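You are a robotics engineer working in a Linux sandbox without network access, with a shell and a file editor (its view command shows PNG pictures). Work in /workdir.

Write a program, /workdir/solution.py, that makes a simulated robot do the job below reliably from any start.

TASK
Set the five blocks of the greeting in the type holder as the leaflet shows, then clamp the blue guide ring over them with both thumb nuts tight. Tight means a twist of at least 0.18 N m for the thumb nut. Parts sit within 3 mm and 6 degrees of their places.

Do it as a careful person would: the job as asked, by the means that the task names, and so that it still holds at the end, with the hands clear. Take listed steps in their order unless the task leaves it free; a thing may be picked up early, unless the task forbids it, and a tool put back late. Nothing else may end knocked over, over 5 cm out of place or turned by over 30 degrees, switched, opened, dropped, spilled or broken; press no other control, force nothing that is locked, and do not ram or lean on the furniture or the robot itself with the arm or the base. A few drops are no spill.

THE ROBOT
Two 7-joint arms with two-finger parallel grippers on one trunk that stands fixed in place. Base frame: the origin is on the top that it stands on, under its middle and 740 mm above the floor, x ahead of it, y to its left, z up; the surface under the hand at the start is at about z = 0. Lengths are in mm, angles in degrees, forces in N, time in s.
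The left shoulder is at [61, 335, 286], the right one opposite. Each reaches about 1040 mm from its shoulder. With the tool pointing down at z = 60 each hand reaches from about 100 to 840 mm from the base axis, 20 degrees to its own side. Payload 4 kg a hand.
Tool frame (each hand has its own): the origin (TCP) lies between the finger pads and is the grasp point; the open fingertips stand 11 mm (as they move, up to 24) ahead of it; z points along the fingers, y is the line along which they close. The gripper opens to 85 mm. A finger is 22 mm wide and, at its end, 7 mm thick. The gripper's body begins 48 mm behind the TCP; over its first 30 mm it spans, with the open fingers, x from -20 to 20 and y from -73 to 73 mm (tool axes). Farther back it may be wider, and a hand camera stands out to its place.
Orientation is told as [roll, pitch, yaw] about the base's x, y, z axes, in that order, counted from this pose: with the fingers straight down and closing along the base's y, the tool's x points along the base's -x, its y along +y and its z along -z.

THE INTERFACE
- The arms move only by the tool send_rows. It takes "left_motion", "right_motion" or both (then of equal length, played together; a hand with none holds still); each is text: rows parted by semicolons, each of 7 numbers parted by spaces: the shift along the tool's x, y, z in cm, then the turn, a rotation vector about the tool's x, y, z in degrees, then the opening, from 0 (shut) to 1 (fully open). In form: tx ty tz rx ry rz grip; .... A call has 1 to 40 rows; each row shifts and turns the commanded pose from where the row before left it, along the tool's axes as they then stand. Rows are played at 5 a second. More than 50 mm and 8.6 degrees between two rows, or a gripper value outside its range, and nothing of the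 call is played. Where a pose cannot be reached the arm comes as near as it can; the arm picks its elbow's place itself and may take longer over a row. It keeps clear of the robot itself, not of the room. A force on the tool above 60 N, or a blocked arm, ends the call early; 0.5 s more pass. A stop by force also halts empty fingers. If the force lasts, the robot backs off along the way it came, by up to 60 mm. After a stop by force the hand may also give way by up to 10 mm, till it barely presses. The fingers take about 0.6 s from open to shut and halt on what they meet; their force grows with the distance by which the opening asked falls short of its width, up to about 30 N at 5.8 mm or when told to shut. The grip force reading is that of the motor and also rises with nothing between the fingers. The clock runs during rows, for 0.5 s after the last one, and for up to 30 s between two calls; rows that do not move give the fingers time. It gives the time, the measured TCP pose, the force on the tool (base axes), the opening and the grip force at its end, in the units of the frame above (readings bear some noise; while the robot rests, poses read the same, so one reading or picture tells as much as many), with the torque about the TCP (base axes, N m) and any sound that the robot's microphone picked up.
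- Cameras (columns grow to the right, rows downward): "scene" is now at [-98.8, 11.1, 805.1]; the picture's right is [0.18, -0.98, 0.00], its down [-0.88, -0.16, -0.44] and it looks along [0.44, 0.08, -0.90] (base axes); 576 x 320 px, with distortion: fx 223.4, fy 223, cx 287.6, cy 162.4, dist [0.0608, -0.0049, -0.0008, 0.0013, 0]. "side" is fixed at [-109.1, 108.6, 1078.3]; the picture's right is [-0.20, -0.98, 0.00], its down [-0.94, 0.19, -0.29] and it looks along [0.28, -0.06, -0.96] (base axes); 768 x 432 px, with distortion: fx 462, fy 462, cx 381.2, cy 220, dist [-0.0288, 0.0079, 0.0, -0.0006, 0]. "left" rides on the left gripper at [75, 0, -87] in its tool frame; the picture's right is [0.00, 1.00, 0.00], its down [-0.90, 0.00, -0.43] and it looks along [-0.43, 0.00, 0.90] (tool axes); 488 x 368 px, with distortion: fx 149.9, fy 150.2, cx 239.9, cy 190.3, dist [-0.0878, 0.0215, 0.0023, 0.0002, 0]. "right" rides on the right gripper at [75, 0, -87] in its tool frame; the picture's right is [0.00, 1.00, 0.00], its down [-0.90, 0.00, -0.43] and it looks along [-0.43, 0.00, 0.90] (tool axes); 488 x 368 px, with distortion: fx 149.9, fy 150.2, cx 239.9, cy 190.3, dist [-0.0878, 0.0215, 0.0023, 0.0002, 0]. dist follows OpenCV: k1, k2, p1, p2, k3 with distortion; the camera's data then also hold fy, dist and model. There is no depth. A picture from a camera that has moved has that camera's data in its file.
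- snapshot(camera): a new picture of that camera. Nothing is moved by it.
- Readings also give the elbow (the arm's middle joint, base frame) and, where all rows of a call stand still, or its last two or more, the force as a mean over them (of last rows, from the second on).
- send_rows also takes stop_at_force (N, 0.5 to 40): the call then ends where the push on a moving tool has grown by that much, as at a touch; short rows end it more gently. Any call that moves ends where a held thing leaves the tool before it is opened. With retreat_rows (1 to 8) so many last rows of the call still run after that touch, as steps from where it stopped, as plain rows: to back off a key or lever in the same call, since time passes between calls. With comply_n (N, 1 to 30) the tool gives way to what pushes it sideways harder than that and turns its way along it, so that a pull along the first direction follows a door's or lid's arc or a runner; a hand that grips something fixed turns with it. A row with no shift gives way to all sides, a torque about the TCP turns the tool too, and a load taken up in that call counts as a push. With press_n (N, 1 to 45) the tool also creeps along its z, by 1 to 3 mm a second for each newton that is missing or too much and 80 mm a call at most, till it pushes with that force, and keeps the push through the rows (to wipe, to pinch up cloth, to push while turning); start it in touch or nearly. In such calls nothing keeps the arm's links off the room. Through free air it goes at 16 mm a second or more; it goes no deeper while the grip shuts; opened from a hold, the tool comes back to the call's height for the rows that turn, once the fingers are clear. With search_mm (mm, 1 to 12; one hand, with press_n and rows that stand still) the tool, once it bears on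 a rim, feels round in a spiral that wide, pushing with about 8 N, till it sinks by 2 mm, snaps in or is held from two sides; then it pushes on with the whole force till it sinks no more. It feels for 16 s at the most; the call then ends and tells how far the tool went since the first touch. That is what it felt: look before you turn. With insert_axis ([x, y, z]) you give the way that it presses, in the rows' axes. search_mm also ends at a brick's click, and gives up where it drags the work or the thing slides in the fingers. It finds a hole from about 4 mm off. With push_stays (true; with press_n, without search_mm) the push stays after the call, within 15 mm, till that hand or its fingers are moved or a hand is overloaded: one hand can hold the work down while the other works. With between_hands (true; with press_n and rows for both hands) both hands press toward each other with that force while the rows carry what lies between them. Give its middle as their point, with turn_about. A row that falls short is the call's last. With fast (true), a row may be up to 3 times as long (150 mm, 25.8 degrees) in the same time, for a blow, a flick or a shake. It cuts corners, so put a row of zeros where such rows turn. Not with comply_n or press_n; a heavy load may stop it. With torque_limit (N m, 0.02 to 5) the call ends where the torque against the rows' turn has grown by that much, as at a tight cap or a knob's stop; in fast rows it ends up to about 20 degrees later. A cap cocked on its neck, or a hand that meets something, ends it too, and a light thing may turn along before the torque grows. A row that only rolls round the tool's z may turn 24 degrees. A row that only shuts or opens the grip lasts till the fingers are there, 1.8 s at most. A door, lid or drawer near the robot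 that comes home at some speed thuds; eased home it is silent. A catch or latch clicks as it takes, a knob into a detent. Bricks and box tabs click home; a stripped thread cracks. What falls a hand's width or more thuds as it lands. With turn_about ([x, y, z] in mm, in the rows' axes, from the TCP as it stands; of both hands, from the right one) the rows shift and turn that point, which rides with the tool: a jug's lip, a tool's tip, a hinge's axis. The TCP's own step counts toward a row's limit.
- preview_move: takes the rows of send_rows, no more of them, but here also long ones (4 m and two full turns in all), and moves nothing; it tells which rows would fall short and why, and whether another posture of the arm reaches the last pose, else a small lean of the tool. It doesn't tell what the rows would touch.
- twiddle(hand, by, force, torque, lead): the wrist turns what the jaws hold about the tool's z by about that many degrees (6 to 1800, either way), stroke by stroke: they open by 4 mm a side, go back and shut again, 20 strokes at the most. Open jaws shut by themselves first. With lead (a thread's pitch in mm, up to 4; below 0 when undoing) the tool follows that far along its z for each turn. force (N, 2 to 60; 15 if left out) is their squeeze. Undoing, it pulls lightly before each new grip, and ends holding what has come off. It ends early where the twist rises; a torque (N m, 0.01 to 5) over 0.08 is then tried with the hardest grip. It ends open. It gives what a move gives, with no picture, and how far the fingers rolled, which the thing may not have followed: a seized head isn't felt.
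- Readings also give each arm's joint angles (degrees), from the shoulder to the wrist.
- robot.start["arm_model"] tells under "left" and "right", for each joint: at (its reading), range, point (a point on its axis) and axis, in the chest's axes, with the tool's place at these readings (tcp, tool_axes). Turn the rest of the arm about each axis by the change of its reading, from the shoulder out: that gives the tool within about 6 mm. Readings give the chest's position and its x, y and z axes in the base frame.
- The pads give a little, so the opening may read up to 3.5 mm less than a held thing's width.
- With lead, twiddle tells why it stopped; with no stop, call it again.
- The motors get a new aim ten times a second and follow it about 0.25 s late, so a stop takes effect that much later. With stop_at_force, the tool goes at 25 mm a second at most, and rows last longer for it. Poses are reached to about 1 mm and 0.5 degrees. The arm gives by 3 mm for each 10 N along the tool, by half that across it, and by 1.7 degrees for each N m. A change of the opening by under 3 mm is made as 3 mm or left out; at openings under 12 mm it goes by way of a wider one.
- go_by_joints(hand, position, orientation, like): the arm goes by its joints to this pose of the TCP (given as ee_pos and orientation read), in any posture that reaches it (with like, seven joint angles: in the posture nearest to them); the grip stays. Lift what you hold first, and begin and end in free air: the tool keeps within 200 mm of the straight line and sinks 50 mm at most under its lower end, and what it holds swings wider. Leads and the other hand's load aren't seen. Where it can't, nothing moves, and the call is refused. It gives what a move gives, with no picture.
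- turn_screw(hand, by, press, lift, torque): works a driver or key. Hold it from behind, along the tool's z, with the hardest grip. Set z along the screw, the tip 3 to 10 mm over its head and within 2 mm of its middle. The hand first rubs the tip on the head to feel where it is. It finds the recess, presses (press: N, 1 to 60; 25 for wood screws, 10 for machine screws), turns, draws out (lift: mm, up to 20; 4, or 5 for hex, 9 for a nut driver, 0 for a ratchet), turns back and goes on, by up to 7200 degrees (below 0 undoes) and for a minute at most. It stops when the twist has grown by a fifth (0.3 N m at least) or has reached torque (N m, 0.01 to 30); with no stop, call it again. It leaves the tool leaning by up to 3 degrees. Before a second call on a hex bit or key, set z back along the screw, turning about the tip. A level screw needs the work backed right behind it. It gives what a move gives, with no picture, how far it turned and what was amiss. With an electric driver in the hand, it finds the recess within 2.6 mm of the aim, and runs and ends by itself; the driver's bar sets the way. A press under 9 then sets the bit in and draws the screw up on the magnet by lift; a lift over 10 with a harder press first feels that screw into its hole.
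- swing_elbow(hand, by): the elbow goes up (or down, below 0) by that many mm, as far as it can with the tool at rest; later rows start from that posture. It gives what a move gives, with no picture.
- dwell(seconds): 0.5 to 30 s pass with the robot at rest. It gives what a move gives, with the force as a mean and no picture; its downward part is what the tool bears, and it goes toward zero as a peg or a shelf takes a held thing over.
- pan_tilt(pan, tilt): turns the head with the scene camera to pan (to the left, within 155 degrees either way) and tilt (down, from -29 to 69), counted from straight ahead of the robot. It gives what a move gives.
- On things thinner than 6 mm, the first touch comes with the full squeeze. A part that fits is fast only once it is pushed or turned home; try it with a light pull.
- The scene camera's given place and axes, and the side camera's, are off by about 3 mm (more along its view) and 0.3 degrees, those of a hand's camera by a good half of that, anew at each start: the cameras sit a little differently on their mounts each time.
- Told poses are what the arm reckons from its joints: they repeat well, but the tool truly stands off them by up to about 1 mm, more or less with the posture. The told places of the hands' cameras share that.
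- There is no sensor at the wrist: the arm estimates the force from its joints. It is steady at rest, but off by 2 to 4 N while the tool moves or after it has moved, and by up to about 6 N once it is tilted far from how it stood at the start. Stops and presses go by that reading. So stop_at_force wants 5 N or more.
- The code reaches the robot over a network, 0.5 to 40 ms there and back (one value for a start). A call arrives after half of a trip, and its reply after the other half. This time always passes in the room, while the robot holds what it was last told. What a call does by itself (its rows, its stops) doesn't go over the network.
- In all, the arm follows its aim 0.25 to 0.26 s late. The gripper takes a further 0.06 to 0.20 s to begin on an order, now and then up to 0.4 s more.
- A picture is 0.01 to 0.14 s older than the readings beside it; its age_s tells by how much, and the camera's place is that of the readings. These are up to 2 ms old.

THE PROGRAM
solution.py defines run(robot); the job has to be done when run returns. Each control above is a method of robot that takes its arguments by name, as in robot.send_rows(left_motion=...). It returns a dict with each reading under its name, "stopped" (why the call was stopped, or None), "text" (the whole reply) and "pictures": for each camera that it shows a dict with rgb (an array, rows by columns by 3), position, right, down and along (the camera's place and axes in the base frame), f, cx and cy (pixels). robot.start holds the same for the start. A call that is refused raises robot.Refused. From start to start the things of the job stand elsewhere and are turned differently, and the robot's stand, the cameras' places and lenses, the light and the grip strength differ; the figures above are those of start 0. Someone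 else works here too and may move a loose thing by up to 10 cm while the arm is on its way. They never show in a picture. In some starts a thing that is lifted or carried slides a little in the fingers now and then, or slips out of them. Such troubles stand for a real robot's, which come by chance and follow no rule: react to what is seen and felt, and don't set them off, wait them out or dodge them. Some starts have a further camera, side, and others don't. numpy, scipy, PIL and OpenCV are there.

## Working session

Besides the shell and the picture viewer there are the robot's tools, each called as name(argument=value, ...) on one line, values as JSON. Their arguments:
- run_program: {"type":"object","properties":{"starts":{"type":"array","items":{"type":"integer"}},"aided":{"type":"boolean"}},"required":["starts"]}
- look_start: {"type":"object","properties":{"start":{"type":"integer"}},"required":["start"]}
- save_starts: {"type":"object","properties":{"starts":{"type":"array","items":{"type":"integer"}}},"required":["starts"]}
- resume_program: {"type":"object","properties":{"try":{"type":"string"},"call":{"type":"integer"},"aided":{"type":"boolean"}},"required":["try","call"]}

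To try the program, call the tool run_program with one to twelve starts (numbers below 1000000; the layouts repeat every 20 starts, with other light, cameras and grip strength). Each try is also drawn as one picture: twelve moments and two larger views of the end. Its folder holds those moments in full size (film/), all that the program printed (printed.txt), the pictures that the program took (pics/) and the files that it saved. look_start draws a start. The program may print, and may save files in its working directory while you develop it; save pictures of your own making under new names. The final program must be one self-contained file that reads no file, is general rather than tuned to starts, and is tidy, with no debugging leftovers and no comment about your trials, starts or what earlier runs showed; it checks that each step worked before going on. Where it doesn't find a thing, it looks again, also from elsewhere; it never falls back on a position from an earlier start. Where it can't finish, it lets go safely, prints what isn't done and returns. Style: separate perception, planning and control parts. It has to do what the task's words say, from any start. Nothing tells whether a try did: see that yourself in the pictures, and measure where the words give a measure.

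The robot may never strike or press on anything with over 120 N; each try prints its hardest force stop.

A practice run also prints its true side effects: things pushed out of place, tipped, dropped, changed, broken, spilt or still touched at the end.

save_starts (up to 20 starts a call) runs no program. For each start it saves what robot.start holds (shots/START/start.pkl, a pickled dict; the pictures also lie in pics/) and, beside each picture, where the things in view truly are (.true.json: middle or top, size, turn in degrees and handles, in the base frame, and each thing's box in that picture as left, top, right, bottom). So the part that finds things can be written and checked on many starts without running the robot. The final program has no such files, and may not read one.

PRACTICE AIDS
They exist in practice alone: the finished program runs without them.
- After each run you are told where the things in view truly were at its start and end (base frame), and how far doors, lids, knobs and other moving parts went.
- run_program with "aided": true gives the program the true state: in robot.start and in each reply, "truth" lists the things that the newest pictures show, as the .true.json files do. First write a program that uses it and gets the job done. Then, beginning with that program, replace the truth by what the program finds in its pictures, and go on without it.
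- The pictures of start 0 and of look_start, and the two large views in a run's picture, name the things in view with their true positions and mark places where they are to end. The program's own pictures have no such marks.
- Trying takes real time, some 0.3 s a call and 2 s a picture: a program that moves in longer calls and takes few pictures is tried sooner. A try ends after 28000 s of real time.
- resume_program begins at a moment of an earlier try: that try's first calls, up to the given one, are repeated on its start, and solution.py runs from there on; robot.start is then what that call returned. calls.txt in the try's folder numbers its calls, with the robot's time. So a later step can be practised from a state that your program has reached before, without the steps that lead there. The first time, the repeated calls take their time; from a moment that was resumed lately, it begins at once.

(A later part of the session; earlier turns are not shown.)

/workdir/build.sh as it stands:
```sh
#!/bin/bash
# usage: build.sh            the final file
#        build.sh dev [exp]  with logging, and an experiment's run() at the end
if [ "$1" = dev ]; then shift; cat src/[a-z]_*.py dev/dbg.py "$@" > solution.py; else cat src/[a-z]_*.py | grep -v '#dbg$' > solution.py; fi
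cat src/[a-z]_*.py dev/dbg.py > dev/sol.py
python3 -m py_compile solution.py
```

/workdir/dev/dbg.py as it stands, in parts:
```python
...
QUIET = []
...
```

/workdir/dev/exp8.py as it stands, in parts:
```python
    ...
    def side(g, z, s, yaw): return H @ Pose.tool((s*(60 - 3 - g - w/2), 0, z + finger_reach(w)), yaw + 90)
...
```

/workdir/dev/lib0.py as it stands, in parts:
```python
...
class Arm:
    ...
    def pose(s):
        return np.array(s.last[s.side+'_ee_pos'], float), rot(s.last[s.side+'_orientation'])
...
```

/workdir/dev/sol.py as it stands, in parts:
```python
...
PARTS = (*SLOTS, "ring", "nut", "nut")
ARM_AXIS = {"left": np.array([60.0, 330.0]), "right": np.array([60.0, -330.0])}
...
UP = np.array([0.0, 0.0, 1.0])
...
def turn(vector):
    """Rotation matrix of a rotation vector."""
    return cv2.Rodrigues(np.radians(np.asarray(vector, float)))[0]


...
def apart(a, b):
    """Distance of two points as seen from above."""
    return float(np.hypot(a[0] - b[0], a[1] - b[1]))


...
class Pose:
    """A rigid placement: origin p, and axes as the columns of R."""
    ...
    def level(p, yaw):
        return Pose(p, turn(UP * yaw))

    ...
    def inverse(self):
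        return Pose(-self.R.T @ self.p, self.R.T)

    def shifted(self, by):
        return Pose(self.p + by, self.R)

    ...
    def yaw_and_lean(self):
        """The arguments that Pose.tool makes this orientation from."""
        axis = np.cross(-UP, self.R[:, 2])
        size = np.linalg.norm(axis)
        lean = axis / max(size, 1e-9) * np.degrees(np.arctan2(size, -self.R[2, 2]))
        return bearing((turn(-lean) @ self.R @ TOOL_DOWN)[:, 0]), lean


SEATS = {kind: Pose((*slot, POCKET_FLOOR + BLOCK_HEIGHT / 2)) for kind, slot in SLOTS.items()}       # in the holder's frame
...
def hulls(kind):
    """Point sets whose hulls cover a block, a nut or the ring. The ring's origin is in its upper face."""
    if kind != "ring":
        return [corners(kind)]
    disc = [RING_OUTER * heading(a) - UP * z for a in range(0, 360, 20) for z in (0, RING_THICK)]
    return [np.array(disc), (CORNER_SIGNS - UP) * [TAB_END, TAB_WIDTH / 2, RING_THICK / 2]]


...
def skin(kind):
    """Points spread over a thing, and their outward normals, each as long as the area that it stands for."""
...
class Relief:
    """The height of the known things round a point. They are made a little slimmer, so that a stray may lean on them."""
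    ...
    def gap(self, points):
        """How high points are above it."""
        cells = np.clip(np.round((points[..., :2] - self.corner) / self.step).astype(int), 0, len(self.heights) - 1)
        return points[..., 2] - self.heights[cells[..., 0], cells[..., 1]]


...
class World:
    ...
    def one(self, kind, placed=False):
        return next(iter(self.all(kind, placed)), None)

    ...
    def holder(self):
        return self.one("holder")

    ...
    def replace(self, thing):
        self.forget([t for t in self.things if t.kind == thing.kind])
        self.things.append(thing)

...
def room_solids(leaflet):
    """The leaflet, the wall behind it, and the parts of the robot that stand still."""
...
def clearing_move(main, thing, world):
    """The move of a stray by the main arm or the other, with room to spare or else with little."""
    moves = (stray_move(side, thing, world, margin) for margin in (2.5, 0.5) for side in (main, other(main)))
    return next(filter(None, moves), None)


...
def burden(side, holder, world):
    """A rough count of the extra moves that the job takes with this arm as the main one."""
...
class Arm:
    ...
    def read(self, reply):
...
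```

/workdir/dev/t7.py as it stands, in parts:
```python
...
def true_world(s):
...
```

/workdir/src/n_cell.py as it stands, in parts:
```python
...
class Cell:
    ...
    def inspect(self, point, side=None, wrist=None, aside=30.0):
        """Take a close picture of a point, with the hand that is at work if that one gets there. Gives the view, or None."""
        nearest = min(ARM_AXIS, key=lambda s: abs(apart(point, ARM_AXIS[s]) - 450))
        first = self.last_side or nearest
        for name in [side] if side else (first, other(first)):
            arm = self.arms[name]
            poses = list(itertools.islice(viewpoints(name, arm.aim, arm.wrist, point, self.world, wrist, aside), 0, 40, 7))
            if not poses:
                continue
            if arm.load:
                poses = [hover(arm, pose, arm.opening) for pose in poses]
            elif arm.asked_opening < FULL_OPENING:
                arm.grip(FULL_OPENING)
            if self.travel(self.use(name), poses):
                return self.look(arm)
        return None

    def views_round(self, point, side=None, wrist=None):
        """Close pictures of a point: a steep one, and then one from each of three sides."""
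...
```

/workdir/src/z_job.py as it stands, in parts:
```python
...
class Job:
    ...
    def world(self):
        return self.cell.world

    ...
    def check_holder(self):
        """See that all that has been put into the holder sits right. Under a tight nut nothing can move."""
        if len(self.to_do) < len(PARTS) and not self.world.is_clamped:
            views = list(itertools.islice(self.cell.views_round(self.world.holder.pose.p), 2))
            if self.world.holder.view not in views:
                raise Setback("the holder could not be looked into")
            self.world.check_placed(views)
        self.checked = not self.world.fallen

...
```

```bash
cd /workdir && python3 - <<'E'
p='src/n_cell.py'; s=open(p).read()
old=s[s.index('        """Take a close picture of a point, with'):s.index("            arm = self.arms[name]\n")]
new='''        """Take a close picture of a point. Gives the view, or None."""
        def unhandiness(name):
            distance = apart(point, ARM_AXIS[name])
            return not 170 < distance < 760, self.arms[name].mount is None, name != self.last_side, abs(distance - 450)

        for name in [side] if side else sorted(ARM_AXIS, key=unhandiness):
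'''
s=s.replace(old,new)
open(p,'w').write(s)
p='src/z_job.py'; s=open(p).read()
s=s.replace("self.cell.views_round(self.world.holder.pose.p), 2)","self.cell.views_round(self.world.holder.pose.p, self.main), 2)")
open(p,'w').write(s)
E
./build.sh dev; cat > dev/t20.py <<'E'
from t7 import *
rng=np.random.default_rng(int(sys.argv[1])); QUIET.append(1)
for trial in range(int(sys.argv[2])):
    s=int(rng.integers(20)); w=true_world(s)
    _,main,k=min((burden(side,w.holder.pose@Pose.level((0,0,0),k),w),side,k) for side in ARM_AXIS for k in (0,))
    n=int(rng.integers(8)); kind=PARTS[n]
    for q in PARTS[:n]:
        t=w.one(q); t.placed=True; t.pose=w.holder.pose@(SEATS[q] if q!='nut' else Pose((60,0,38.5)))
    th=w.one(kind); known=[t for t in w.things if t is not th]
    for _ in range(100):
        c=(w.holder.pose.p if rng.random()<0.6 else th.pose.p)+np.r_[rng.normal(size=2)*[35,35],0]
        R=turn(UP*rng.uniform(0,360))@turn(np.r_[rng.normal(size=2)*(12 if rng.random()<0.35 else 0),0])@(np.eye(3) if kind=='ring' else turn([(0,0,0),(180,0,0),(90,0,0),(-90,0,0),(0,90,0)][rng.integers(5)]))
        rel=Relief(c,known); P=Pose(c*[1,1,0],R); P=P.shifted(-UP*(rel.gap(P(np.vstack([skin(kind)[0]]+hulls(kind)[:1 if kind!='ring' else 0]))).min()))
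        pts=P(skin(kind)[0]); touch=pts[rel.gap(pts)<2.6][:,:2]
        try: stable=(ConvexHull(touch).equations@[*P.p[:2],1]).max()<2
        except Exception: stable=False
        if stable and min(x.distance(pts).min() for x in room_solids(w.leaflet))>-5: break
    th.pose=P; th.astray=True; t0=time.time()
    out='%2d %-6s z%4.1f tilt %3.0f at holder %s:'%(s,kind,P.p[2],P.tilt,w.holder.pose.inverse()(P.p)[:2].round())
    for i in range(5):
        m=clearing_move(main,th,w)
        if m is None: out+=' NONE'; break
        a,b=(np.linalg.norm((X@m.grasp.tool).yaw_and_lean()[1]) for X in (th.pose,m.target))
        out+=' [%s w%d gap%d %d>%d left%d e%.1f d%d]'%(m.side[0],m.grasp.width,(m.grasp.opening-m.grasp.width)/2,a,b,m.grasp.turns_left,m.grasp.effort%4,apart(th.pose.p,m.target.p))
        th.pose=m.target
        if not m.grasp.turns_left: break
    print(out,'t%.1f'%(time.time()-t0),flush=True)
E
(python3 dev/t20.py 1 30 > /tmp/a.txt 2>&1 &) ; timeout 550 python3 dev/t20.py 2 30; cat /tmp/a.txt
```

```text
16 heart  z10.3 tilt 104 at holder [ 4. 87.]: [l w23 gap6 36>29 left1 e1.6 d157] [l w23 gap6 30>59 left0 e2.3 d0] t0.5
 5 have   z18.0 tilt  90 at holder [  35. -186.]: [l w14 gap6 45>45 left0 e2.0 d40] t1.5
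 6 nut    z12.9 tilt  90 at holder [-43. 131.]: [l w25 gap5 44>45 left0 e2.3 d8] t0.6
17 day    z 8.0 tilt  88 at holder [ 76. 232.]: [l w31 gap6 27>59 left0 e2.1 d10] t0.2
17 nut    z 7.5 tilt   0 at holder [-49. -88.]: [l w25 gap5 0>0 left0 e1.3 d17] t0.8
11 nut    z 7.5 tilt   0 at holder [ 25. 272.]: [l w25 gap5 29>29 left0 e1.9 d189] t0.7
12 a      z22.0 tilt  90 at holder [34.  2.]: [l w18 gap6 30>59 left0 e2.3 d102] t0.2
19 heart  z11.5 tilt 180 at holder [ -45. -155.]: [r w23 gap6 44>45 left1 e1.9 d11] [r w23 gap6 30>59 left0 e2.3 d0] t1.0
 9 day    z 7.0 tilt  90 at holder [-69. 108.]: [r w31 gap6 0>0 left1 e0.8 d129] [r w31 gap6 30>59 left0 e2.3 d20] t0.6
 5 lovely z43.0 tilt  10 at holder [-12.  12.]: [l w54 gap6 9>0 left0 e1.2 d115] t0.2
18 day    z 7.0 tilt  90 at holder [ 168. -142.]: [l w31 gap6 45>44 left0 e2.4 d47] t0.3
19 nut    z13.2 tilt  92 at holder [-119. -294.]: [r w25 gap5 32>59 left0 e2.3 d16] t0.1
 9 lovely z11.5 tilt   0 at holder [102.  71.]: [r w14 gap6 0>0 left0 e1.0 d110] t0.2
17 nut    z14.3 tilt 105 at holder [ -16. -173.]: [l w25 gap5 44>59 left0 e2.6 d9] t0.4
 6 heart  z11.5 tilt   0 at holder [-257. -179.]: [l w23 gap6 15>15 left0 e1.3 d74] t0.2
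 5 nut    z44.0 tilt  91 at holder [-41.   6.]: [l w25 gap5 60>30 left0 e2.3 d101] t0.2
17 a      z11.5 tilt 180 at holder [236. 111.]: [l w14 gap6 60>30 left1 e1.9 d8] [l w14 gap6 29>60 left0 e2.2 d0] t1.2
 0 a      z 8.7 tilt  96 at holder [ 24. -73.]: [r w18 gap3 36>59 left0 e3.6 d27] t0.2
16 day    z 7.0 tilt  90 at holder [-279.  132.]: [l w23 gap6 0>0 left1 e0.7 d21] [l w23 gap6 0>0 left1 e0.7 d0] [l w23 gap6 0>0 left1 e0.7 d0] [l w23 gap6 0>0 left1 e0.7 d0] [l w23 gap6 0>0 left1 e0.7 d0] t31.5
 9 heart  z11.5 tilt  90 at holder [-25. 190.]: [r w23 gap6 14>14 left1 e1.4 d178] [r w14 gap6 30>59 left0 e2.1 d20] t0.5
 8 have   z19.7 tilt  99 at holder [172. -47.]: [r w14 gap6 8>0 left1 e1.4 d34] [r w14 gap6 30>59 left0 e1.9 d0] t1.0
12 day    z11.5 tilt   0 at holder [ 17. -67.]: [l w31 gap6 0>0 left0 e1.0 d92] t0.2
11 day    z 7.0 tilt  90 at holder [117. -73.]: [l w31 gap6 45>44 left0 e2.3 d12] t0.2
15 have   z11.5 tilt   0 at holder [ -5. -77.]: [l w14 gap6 14>14 left0 e1.3 d164] t0.3
14 a      z22.0 tilt  90 at holder [ 26. -36.]: [r w18 gap6 30>59 left0 e2.3 d62] t0.3
 9 have   z11.5 tilt 180 at holder [ -4. -72.]: [r w36 gap6 60>30 left1 e1.8 d39] [r w36 gap6 44>45 left0 e2.5 d0] t2.3
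 4 nut    z13.3 tilt  87 at holder [  0. 163.]: [l w25 gap5 18>14 left1 e2.0 d138] [l w25 gap5 60>29 left0 e2.3 d20] t0.7
18 day    z44.5 tilt  90 at holder [-4. 10.]: [l w14 gap6 59>30 left0 e2.1 d97] t0.5
 5 lovely z11.5 tilt   0 at holder [69. 89.]: [l w14 gap6 0>0 left0 e0.9 d34] t0.2
19 ring   z18.0 tilt   0 at holder [-199. -223.]: [r w11 gap5 12>12 left0 e0.8 d156] t0.1
 9 lovely z 7.0 tilt  90 at holder [86. 69.]: [r w54 gap6 30>59 left0 e2.4 d113] t3.0
10 a      z13.2 tilt   9 at holder [-49. 152.]: [l w18 gap6 9>0 left0 e1.1 d27] t0.2
 7 day    z 7.0 tilt  90 at holder [-321.  -39.]: [l w31 gap6 0>0 left1 e0.8 d7] [l w31 gap6 30>59 left0 e2.4 d0] t0.6
 1 have   z14.2 tilt 169 at holder [-152.   45.]: [l w36 gap6 39>59 left1 e2.1 d112] [l w36 gap6 30>59 left0 e2.3 d0] t0.5
17 ring   z18.0 tilt   0 at holder [ -78. -250.]: [l w11 gap5 36>36 left0 e2.6 d150] t0.2
17 day    z19.0 tilt  75 at holder [ -3. 277.]: [l w14 gap6 45>30 left0 e1.8 d2] t0.2
 3 heart  z11.5 tilt  90 at holder [ -54. -157.]: [r w14 gap6 44>45 left0 e2.1 d71] t1.1
 5 nut    z43.0 tilt 104 at holder [ 5. 16.]: [l w25 gap5 13>0 left1 e1.8 d90] [l w25 gap5 59>29 left0 e2.3 d0] t0.5
16 nut    z 7.5 tilt   0 at holder [-77. 109.]: [l w25 gap5 15>15 left0 e1.6 d73] t0.8
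 0 ring   z18.0 tilt   0 at holder [267. -46.]: [r w11 gap5 12>12 left0 e0.8 d154] t0.1
13 nut    z41.9 tilt  90 at holder [3. 4.]: [r w25 gap5 30>59 left0 e2.2 d119] t0.1
19 nut    z 7.5 tilt 180 at holder [ -43. -286.]: [r w25 gap5 0>0 left2 e1.7 d43] [r w25 gap5 59>30 left1 e3.4 d0] [r w25 gap5 59>29 left0 e2.3 d0] t1.7
 7 heart  z13.5 tilt  19 at holder [-220.   60.]: [l w14 gap6 18>0 left0 e1.2 d5] t0.2
 8 day    z26.5 tilt 180 at holder [ 39. -41.]: [r w31 gap6 59>30 left1 e1.9 d73] [r w31 gap6 45>44 left0 e2.3 d0] t1.0
 5 nut    z 7.5 tilt 180 at holder [-250.  127.]: [l w25 gap5 59>29 left1 e3.5 d153] [l w25 gap5 45>44 left0 e2.4 d0] t0.7
10 lovely z14.2 tilt  10 at holder [ 91. 190.]: [l w54 gap6 9>0 left0 e1.1 d11] t0.2
 0 day    z26.5 tilt   0 at holder [43. 10.]: [r w31 gap6 0>0 left0 e1.0 d94] t0.2
13 nut    z13.8 tilt  98 at holder [120. -36.]: [r w25 gap5 8>0 left1 e1.7 d20] [r w25 gap5 0>0 left1 e1.6 d0] [r w25 gap5 0>0 left1 e1.6 d0] [r w25 gap5 0>0 left1 e1.6 d0] [r w25 gap5 0>0 left1 e1.6 d0] t29.4
 5 nut    z 7.5 tilt 180 at holder [ 31. -59.]: [l w25 gap5 0>0 left2 e1.7 d46] [l w25 gap5 60>30 left1 e3.3 d0] [l w25 gap5 44>45 left0 e2.3 d0] t3.4
 3 have   z40.5 tilt   0 at holder [-22.  16.]: [r w14 gap6 0>0 left0 e0.9 d90] t0.2
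 6 ring   z18.0 tilt   0 at holder [138. 151.]: [l w11 gap5 0>0 left0 e0.0 d257] t0.0
 0 ring   z18.0 tilt   0 at holder [235. -46.]: [r w11 gap5 11>12 left0 e1.2 d183] t0.1
 7 day    z31.3 tilt  92 at holder [38. 37.]: [l w14 gap6 32>59 left0 e2.2 d55] t0.2
11 heart  z 7.0 tilt  90 at holder [139.  85.]: [l w23 gap6 30>59 left0 e2.3 d11] t0.2
 4 a      z 7.0 tilt  90 at holder [-162.  130.]: [l w18 gap6 0>0 left1 e0.8 d26] [l w18 gap6 30>59 left0 e2.3 d0] t0.7
17 a      z26.5 tilt 180 at holder [ 40. -29.]: [l w14 gap6 30>60 left1 e1.9 d71] [l w14 gap6 30>59 left0 e2.1 d0] t0.6
12 day    z16.7 tilt  90 at holder [-248.  -12.]: [l w14 gap6 46>45 left0 e2.0 d11] t0.5
13 a      z 9.0 tilt  90 at holder [  51. -219.]: [r w14 gap6 45>45 left0 e2.1 d5] t0.7
 4 heart  z26.5 tilt 180 at holder [40. -8.]: [l w23 gap6 14>14 left2 e2.1 d95] [l w23 gap6 45>45 left1 e2.0 d0] [l w23 gap6 30>59 left0 e2.3 d0] t1.1
```

```bash
cd /workdir && cp -r src backup/src_$(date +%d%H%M) && ls backup && wc -l src/* && cat build.sh && cat src/g_grasp.py
```

```text
src_2043
src_262017
src_262211
src_262238
   210 src/a_base.py
   345 src/b_view.py
   300 src/c_block.py
   151 src/d_scene.py
   193 src/d_stray.py
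   359 src/e_world.py
   207 src/f_plan.py
   300 src/g_grasp.py
   183 src/m_arm.py
   169 src/n_cell.py
   286 src/o_skills.py
   216 src/z_job.py
  2919 total
#!/bin/bash
# usage: build.sh            the final file
#        build.sh dev [exp]  with logging, and an experiment's run() at the end
if [ "$1" = dev ]; then shift; cat src/[a-z]_*.py dev/dbg.py "$@" > solution.py; else cat src/[a-z]_*.py | grep -v '#dbg$' > solution.py; fi
cat src/[a-z]_*.py dev/dbg.py > dev/sol.py
python3 -m py_compile solution.py
# ======================================================================================
# Planning: grasps
# ======================================================================================

LEANS = (0.0, 12.0, -12.0, 24.0, -24.0, 36.0, -36.0)
STEEPEST_LEAN = 62.0
TOP_GRIP = 4.7              # the fingers are thin over this length, and thicker behind it
FINGER_HALF = 11.0


@dataclass
class Grasp:
    tool: Pose              # in the frame of the thing
    width: float
    opening: float          # on the way to the thing
    release: float          # on the way from it
    effort: float
    up: tuple = (0.0, 0.0, 1.0)     # the thing's axis that points up when it is set down

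    @property
    def turns_left(self):
        """Quarter turns that the thing is from upright when it has been set down."""
        return round(1 - self.up[2])


def grasps_at(tips, yaw, width, lean=0.0, effort=0.0, gaps=(7.0, 3.5)):
    """Grasps that lean about the closing line, with the lower corners of the fingertips at the height of a point."""
    lift = FINGER_HALF * abs(np.sin(np.radians(lean)))
    tool = Pose.tool(tips + UP * lift, yaw) @ Pose(R=turn((0, lean, 0))) @ Pose(-UP * finger_reach(width))
    return [Grasp(tool, width, width + 2 * gap, width + 5.0, effort + abs(lean) / 30 + (gaps[0] - gap) / 8) for gap in gaps]


def ring_grasps(angles, leans):
    """By the wall, so that the ring stays round; and as deep as what it lies on allows."""
    return [grasp for angle, flip, lean, depth in itertools.product(angles, (90, -90), leans, (6.5, 4.9))
            for grasp in grasps_at(39.1 * heading(angle) - UP * depth, angle + flip, 11.2, lean, abs(wrap(angle - 90, 180)) / 60 + 0.6 * (6.5 - depth), (5.5,))]


def seating_grasps(kind, world):
    """The grasps in which a thing can be put into its seat. Beside a row of blocks only the fingers' thin ends have room."""
    if kind == "ring":
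        return ring_grasps((90, 270), LEANS[:5])
    if kind == "nut":
        return [grasp for yaw in range(0, 360, 15) for grasp in grasps_at(UP * (4 - NUT_HEIGHT / 2), yaw, 2 * NUT_RADIUS)]
    if kind == "lovely":
        return [grasp for yaw in (90, 270) for grasp in grasps_at(UP * (BLOCK_HEIGHT / 2 - TOP_GRIP), yaw, BLOCK_LENGTH[kind])]
    narrow = any(world.one(name, placed=True) for name, (_, y) in SLOTS.items() if y != SLOTS[kind][1])
    depths = (TOP_GRIP,) if narrow else (11.0, TOP_GRIP)
    return [grasp for yaw in (0, 180) for depth in depths
            for grasp in grasps_at(UP * (BLOCK_HEIGHT / 2 - depth), yaw, BLOCK_WIDTH, effort=(depths[0] - depth) / 10)]


def carrying_grasps(kind):
    """The grasps in which an upright thing can be set down elsewhere on the table."""
    if kind == "ring":
        return ring_grasps((90, 270, 65, 115, 245, 295, 40, 140, 220, 320), LEANS)
    if kind == "holder":
        return [grasp for y in (33.7, -33.7) for yaw in (0, 180) for lean in LEANS[:5]
                for grasp in grasps_at(np.array([0, y, POCKET_FLOOR + 1.5]), yaw, 24.4, lean, gaps=(7.5,))]
    tips = UP * (3.0 - half_size(kind)[2])
    if kind == "nut":
        return [grasp for yaw in range(0, 360, 30) for lean in LEANS for grasp in grasps_at(tips, yaw, 2 * NUT_RADIUS, lean)]
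    return [grasp for yaw, width in ((0, BLOCK_WIDTH), (90, BLOCK_LENGTH[kind])) for flip in (0, 180) for lean in LEANS
            for up in (4, 15) for grasp in grasps_at(tips + UP * up, yaw + flip, width, lean, yaw / 300 + up / 20)]


def grip_planes(kind, pose):
    """For each line along which a stray block or nut can be gripped: axes with y along it, the width, and points
    between the places that the pads may touch, each for about 10 mm^2."""
    if kind == "nut":
        level = bearing(np.cross(pose.R[2], UP))
        head = np.outer(spaced(NUT_HEAD / 2, 1.0) + (NUT_HEIGHT - NUT_HEAD) / 2, UP)
        return [(turn(UP * (level + 90 + angle)), 2 * NUT_RADIUS, head) for angle in range(0, 360, 30 if abs(pose.R[2, 2]) > 0.95 else 180)]
    planes = []
    for axis, sign in FACES:
        closing, across = sign * np.eye(3)[axis], np.eye(3)[axis - 1]
        face = itertools.product(*([0.0] if i == axis else spaced(half, 3.1) for i, half in enumerate(half_size(kind))))
        planes.append((np.c_[np.cross(closing, across), closing, across], 2 * half_size(kind)[axis], np.array(list(face))))
    return planes


def stray_grasps(kind, pose):
    """Grasps from all sides. One that leans to one side and sets the thing down leaning to the other gives it a quarter turn."""
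    if kind == "ring":
        return carrying_grasps(kind)
    grasps, random = [], np.random.default_rng(0)
    for (axes, width, contact), angle in itertools.product(grip_planes(kind, pose), range(0, 360, 15)):
        R = axes @ turn((0, angle, 0))
        for up in (*axes.T[::2], *-axes.T[::2]):
            lean_now, lean_then = np.degrees(np.arccos(np.clip([-pose.R[2] @ R[:, 2], -up @ R[:, 2]], -1, 1)))
            half_height = (corners(kind) @ up).max()
            if max(lean_now, lean_then) > STEEPEST_LEAN or half_height > 20:
                continue
            tips = random.uniform((-1, 0, -1), (1, 0, 1), (400, 3)) * (np.abs(contact @ R).max(0) + [8, 0, 8]) @ R.T
            x, _, z = np.moveaxis((contact - tips[:, None]) @ R, -1, 0)
            area = 10 * np.clip(np.minimum(FINGER_HALF - np.abs(x), -z) / 3, 0, 1).sum(1)
            ends = tips[:, None] + np.outer((FINGER_HALF, -FINGER_HALF), R[:, 0])
            good = (area > 30) & (z.min(1) > -40) & (pose(ends)[..., 2].min(1) > 1.5) & ((ends @ up).min(1) > -half_height - 0.5)
            effort = 4 * (1 - up[2]) + (lean_now + lean_then) / 90 + half_height / 15
            grasps += [Grasp(Pose(tips[i], R) @ Pose(-UP * finger_reach(width)), width, width + 2 * gap, width + 8.0,
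                             effort + 60 / area[i] + (6 - gap) / 5, tuple(up)) for i in np.flatnonzero(good)[:16] for gap in (6.0, 3.0)]
    return grasps


def takes(side, pose, grasps, obstacles, shunned=()):
    """(cost, grasp) of the grasps in which a hand can take a thing that lies so, the easiest first.
    Tool poses that have been tried in vain are shunned."""
    for cost, grasp in sorted(((strain(side, pose @ grasp.tool) + grasp.effort, grasp) for grasp in grasps), key=lambda o: o[0]):
        tool = pose @ grasp.tool
        if cost < np.inf and all(np.linalg.norm(tool.step_to(tried) / [1, 1, 1, 3, 3, 3]) > 4 for tried in shunned) \
                and can_lower(side, tool, grasp.opening, obstacles) and clearances(side, [tool], grasp.width, obstacles).min() > 0:
            yield cost, grasp


# ======================================================================================
# Planning: the moves that bring a thing to its seat
# ======================================================================================

WEDGE = 12.0                # the tilt with which the last block is worked in between the others


@dataclass
class Move:
    side: str
    thing: Thing
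    grasp: Grasp
    target: Pose            # of the thing: its seat, or a free spot on the way there
    final: bool = False


def other(side):
    return "left" if side == "right" else "right"


def seats(kind, world):
    """Poses in the holder's frame in which a thing is where it belongs."""
    if kind != "nut":
        return [SEATS[kind]] + ([SEATS[kind] @ HALF_TURN] if kind == "ring" else [])
    taken = [world.holder.pose.inverse()(nut.pose.p)[0] for nut in world.all("nut", placed=True)]
    studs = [x for x in (STUD_X, -STUD_X) if all(x * other < 0 for other in taken)]
    return [SEATS["ring"] @ Pose.level((x, 0, NUT_HEIGHT / 2), yaw) for x in studs for yaw in range(0, 360, 45)]


def wedged(seat, sign, share=1.0):
    """The last block's pose, tilted so that its foot leads with the edge on the side of that sign."""
    edge = Pose((0, sign * BLOCK_WIDTH / 2, -BLOCK_HEIGHT / 2))
    return seat @ edge @ Pose(R=turn((-sign * share * WEDGE, 0, 0))) @ edge.inverse()


def wedge_sides(side, seat, grasp, obstacles):
    """The sides to which the hand can tilt the last block, the easier first."""
    tools = {sign: wedged(seat.shifted(UP * BLOCK_HEIGHT), sign) @ grasp.tool for sign in (1, -1)}
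    return sorted((sign for sign, tool in tools.items() if strain(side, tool) < np.inf and can_lower(side, tool, grasp.width, obstacles, 20.0)),
                  key=lambda sign: strain(side, tools[sign]))


def seat_strain(side, kind, tool):
    """A nut is begun with the wrist in the middle of its range."""
    return strain(side, tool) + (np.inf if kind == "nut" and abs(polar(side, tool)[3]) > 50 else 0.0)


def can_seat(side, kind, seat, grasp, obstacles):
    tool = seat @ grasp.tool
    if seat_strain(side, kind, tool) == np.inf or not can_lower(side, tool, grasp.release, obstacles):
        return False
    if kind == "nut":
        sweep = [tool @ Pose.level((0, 0, 0), angle) for angle in range(0, 360, 30)]
        return clearances(side, sweep, 40.0, [solid for solid in obstacles if solid not in ROBOT_SOLIDS]).min() > 0
    return kind != "lovely" or bool(wedge_sides(side, seat, grasp, obstacles))


def round_holder(world, but=()):
    """The obstacles to a hand that works in the holder."""
    return solids(world, [t for t in world.things if t.placed or t.kind == "holder" or t in but])


def direct_move(side, thing, pose, world, holder=None):
    """The move that brings a thing from this pose straight into its seat, or None."""
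    obstacles, round_it = solids(world, [thing]), round_holder(world, [thing])
    targets = [(holder or world.holder.pose) @ seat for seat in seats(thing.kind, world)]
    options = []
    for cost, grasp in itertools.islice(takes(side, pose, seating_grasps(thing.kind, world), obstacles, world.shunned), 8):
        options += [(cost + seat_strain(side, thing.kind, target @ grasp.tool), grasp, target) for target in targets]
    for cost, grasp, target in sorted(options, key=lambda o: o[0]):
        if cost < np.inf and can_seat(side, thing.kind, target, grasp, round_it):
            return Move(side, thing, grasp, target, True)
    return None


def is_free(world, kind, pose, obstacles, room):
    points = pose(outline_points(kind))
    return world.on_table(points, 40.0).all() and all(solid.distance(points).min() > room for solid in obstacles if solid is not TABLE)


def free_spots(kind, near, side, world, obstacles):
    """Places on the table that suit an arm and have room all round, the nearest to a point first."""
    size = TAB_END if kind == "ring" else half_size(kind).max()
    spots = table_map(20.0)[ndimage.binary_erosion(world.table)]
    radius = np.linalg.norm(spots[:, :2] - ARM_AXIS[side], axis=1)
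    room = np.min([solid.distance(spots + 10 * UP) for solid in obstacles if solid is not TABLE], 0) - size
    cost = np.linalg.norm(spots - near, axis=1) + 3 * np.maximum(np.abs(radius - 470) - 160, 0) + 3 * np.maximum(40 - room, 0)
    good = (radius > 260) & (radius < 700) & (room > 15) & world.on_table(spots, 50.0 + size)
    return spots[good][np.argsort(cost[good])]


def lying_poses(kind, up, spot):
    """Poses of a thing that lies on a spot of the table with this axis up, turned every way."""
    lie = Pose(-UP * (np.vstack(hulls(kind)) @ up).min(), Rotation.align_vectors([UP], [up])[0].as_matrix())
    return [Pose.level(spot, yaw) @ lie for yaw in range(0, 360, 30)]


def can_set_down(side, target, grasp, obstacles):
    """The fingertips may meet the table just before the thing does."""
    tool = target.shifted(2 * UP) @ grasp.tool
    return strain(side, tool) < np.inf and can_lower(side, tool, grasp.release, obstacles)


def drop_off(side, kind, grasp, near, world, but=()):
    """Poses on the table in which a held thing can be set down."""
    obstacles = solids(world, but)
    for spot in free_spots(kind, near, side, world, obstacles)[:90:3]:
        targets = sorted(lying_poses(kind, grasp.up, spot), key=lambda target: strain(side, target @ grasp.tool))
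        yield from itertools.islice((target for target in targets if can_set_down(side, target, grasp, obstacles)), 4)


def relay_move(side, main, thing, world):
    """A move to a free spot from which the main arm can bring the thing straight into its seat, or None."""
    obstacles = solids(world, [thing])
    options = list(itertools.islice(takes(side, thing.pose, carrying_grasps(thing.kind), obstacles, world.shunned), 4))
    spots = [spot for spot in free_spots(thing.kind, (thing.pose.p + world.holder.pose.p) / 2, main, world, obstacles)
             if 200 < apart(spot, ARM_AXIS[side]) < 760]
    for spot in spots[:60:2] if options else ():
        pairs = [(cost + strain(side, target @ grasp.tool) + abs(wrap(target.yaw - thing.pose.yaw)) / 400, grasp, target)
                 for cost, grasp in options for target in lying_poses(thing.kind, UP, spot)]
        for _, grasp, target in sorted(pairs, key=lambda o: o[0])[:12]:
            if can_set_down(side, target, grasp, obstacles) and direct_move(main, thing, target, world):
                return Move(side, thing, grasp, target)
    return None


def next_move(main, thing, world):
    return (direct_move(main, thing, thing.pose, world) or relay_move(main, main, thing, world)
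            or relay_move(other(main), main, thing, world))


def stray_move(side, thing, world, margin):
    """A move that puts a stray on a free spot: upright, or so that the next move can turn it toward that. Or None."""
    kind, obstacles = thing.kind, solids(world, [thing])
    for _, grasp in itertools.islice(takes(side, thing.pose, stray_grasps(kind, thing.pose), solids(world, [thing], margin), world.shunned), 60):
        for target in itertools.islice(drop_off(side, kind, grasp, thing.pose.p, world, [thing]), 16):
            onward = [g for g in stray_grasps(kind, target) if g.turns_left < grasp.turns_left] if grasp.turns_left else []
            if not grasp.turns_left or any(takes(side, target, sorted(onward, key=lambda g: g.effort)[:40], obstacles)):
                return Move(side, thing, grasp, target)
    return None


def clearing_move(main, thing, world):
    """The move of a stray by the main arm or the other, with room to spare or else with little."""
    moves = (stray_move(side, thing, world, margin) for margin in (2.5, 0.5) for side in (main, other(main)))
    return next(filter(None, moves), None)


def is_workable(side, holder, world):
    """Whether an arm can put all that is still to come into a holder that stands so."""
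    obstacles = [TABLE] + room_solids(world.leaflet)
    studs = [holder((x, 0, 55.0)) for x in (STUD_X, -STUD_X)]
    if not in_reach(side, [Pose.tool(stud, 0.0) for stud in studs], 12.0):
        return False
    for kind in dict.fromkeys(world.to_do):
        grasps = seating_grasps(kind, world)
        for _, alike in itertools.groupby(seats(kind, world), key=lambda seat: seat.p[0]):
            if not any(can_seat(side, kind, holder @ seat, grasp, obstacles) for seat in alike for grasp in grasps):
                return False
    return True


def holder_slide(side, main, world):
    """The shortest straight slide of the holder to where the main arm can work in it, or None."""
    holder, obstacles = world.holder, round_holder(world)
    options = list(takes(side, holder.pose, carrying_grasps("holder"), obstacles))
    for distance, turned, direction in itertools.product((15, 30, 45, 65, 90, 120, 160), (0, 20, -20), range(0, 360, 20)) if options else ():
        way = [holder.pose.nudged(share * np.r_[distance * heading(direction), 0, 0, turned]) for share in np.linspace(0.2, 1, 5)]
        short = way[-1].shifted(-8 * heading(direction))
        if all(is_free(world, "holder", pose, obstacles, 3.0) for pose in way) and is_workable(main, way[-1], world) and is_workable(main, short, world):
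            for _, grasp in options:
                if all(strain(side, pose @ grasp.tool) < np.inf and can_lower(side, pose @ grasp.tool, grasp.opening, obstacles) for pose in way):
                    return Move(side, holder, grasp, way[-1])
    return None


def burden(side, holder, world):
    """A rough count of the extra moves that the job takes with this arm as the main one."""
    total = 0.0 if is_workable(side, holder, world) else 3.5
    for thing in world.things:
        if thing.kind in PARTS and not thing.placed and not direct_move(side, thing, thing.pose, world, holder):
            reached = any(takes(side, thing.pose, carrying_grasps(thing.kind), solids(world, [thing])))
            total += (1.0 if reached else 3.0) * (3.0 if thing.kind == "ring" else 1.0)
    return total + abs(apart(holder.p, ARM_AXIS[side]) - 450) / 200
```

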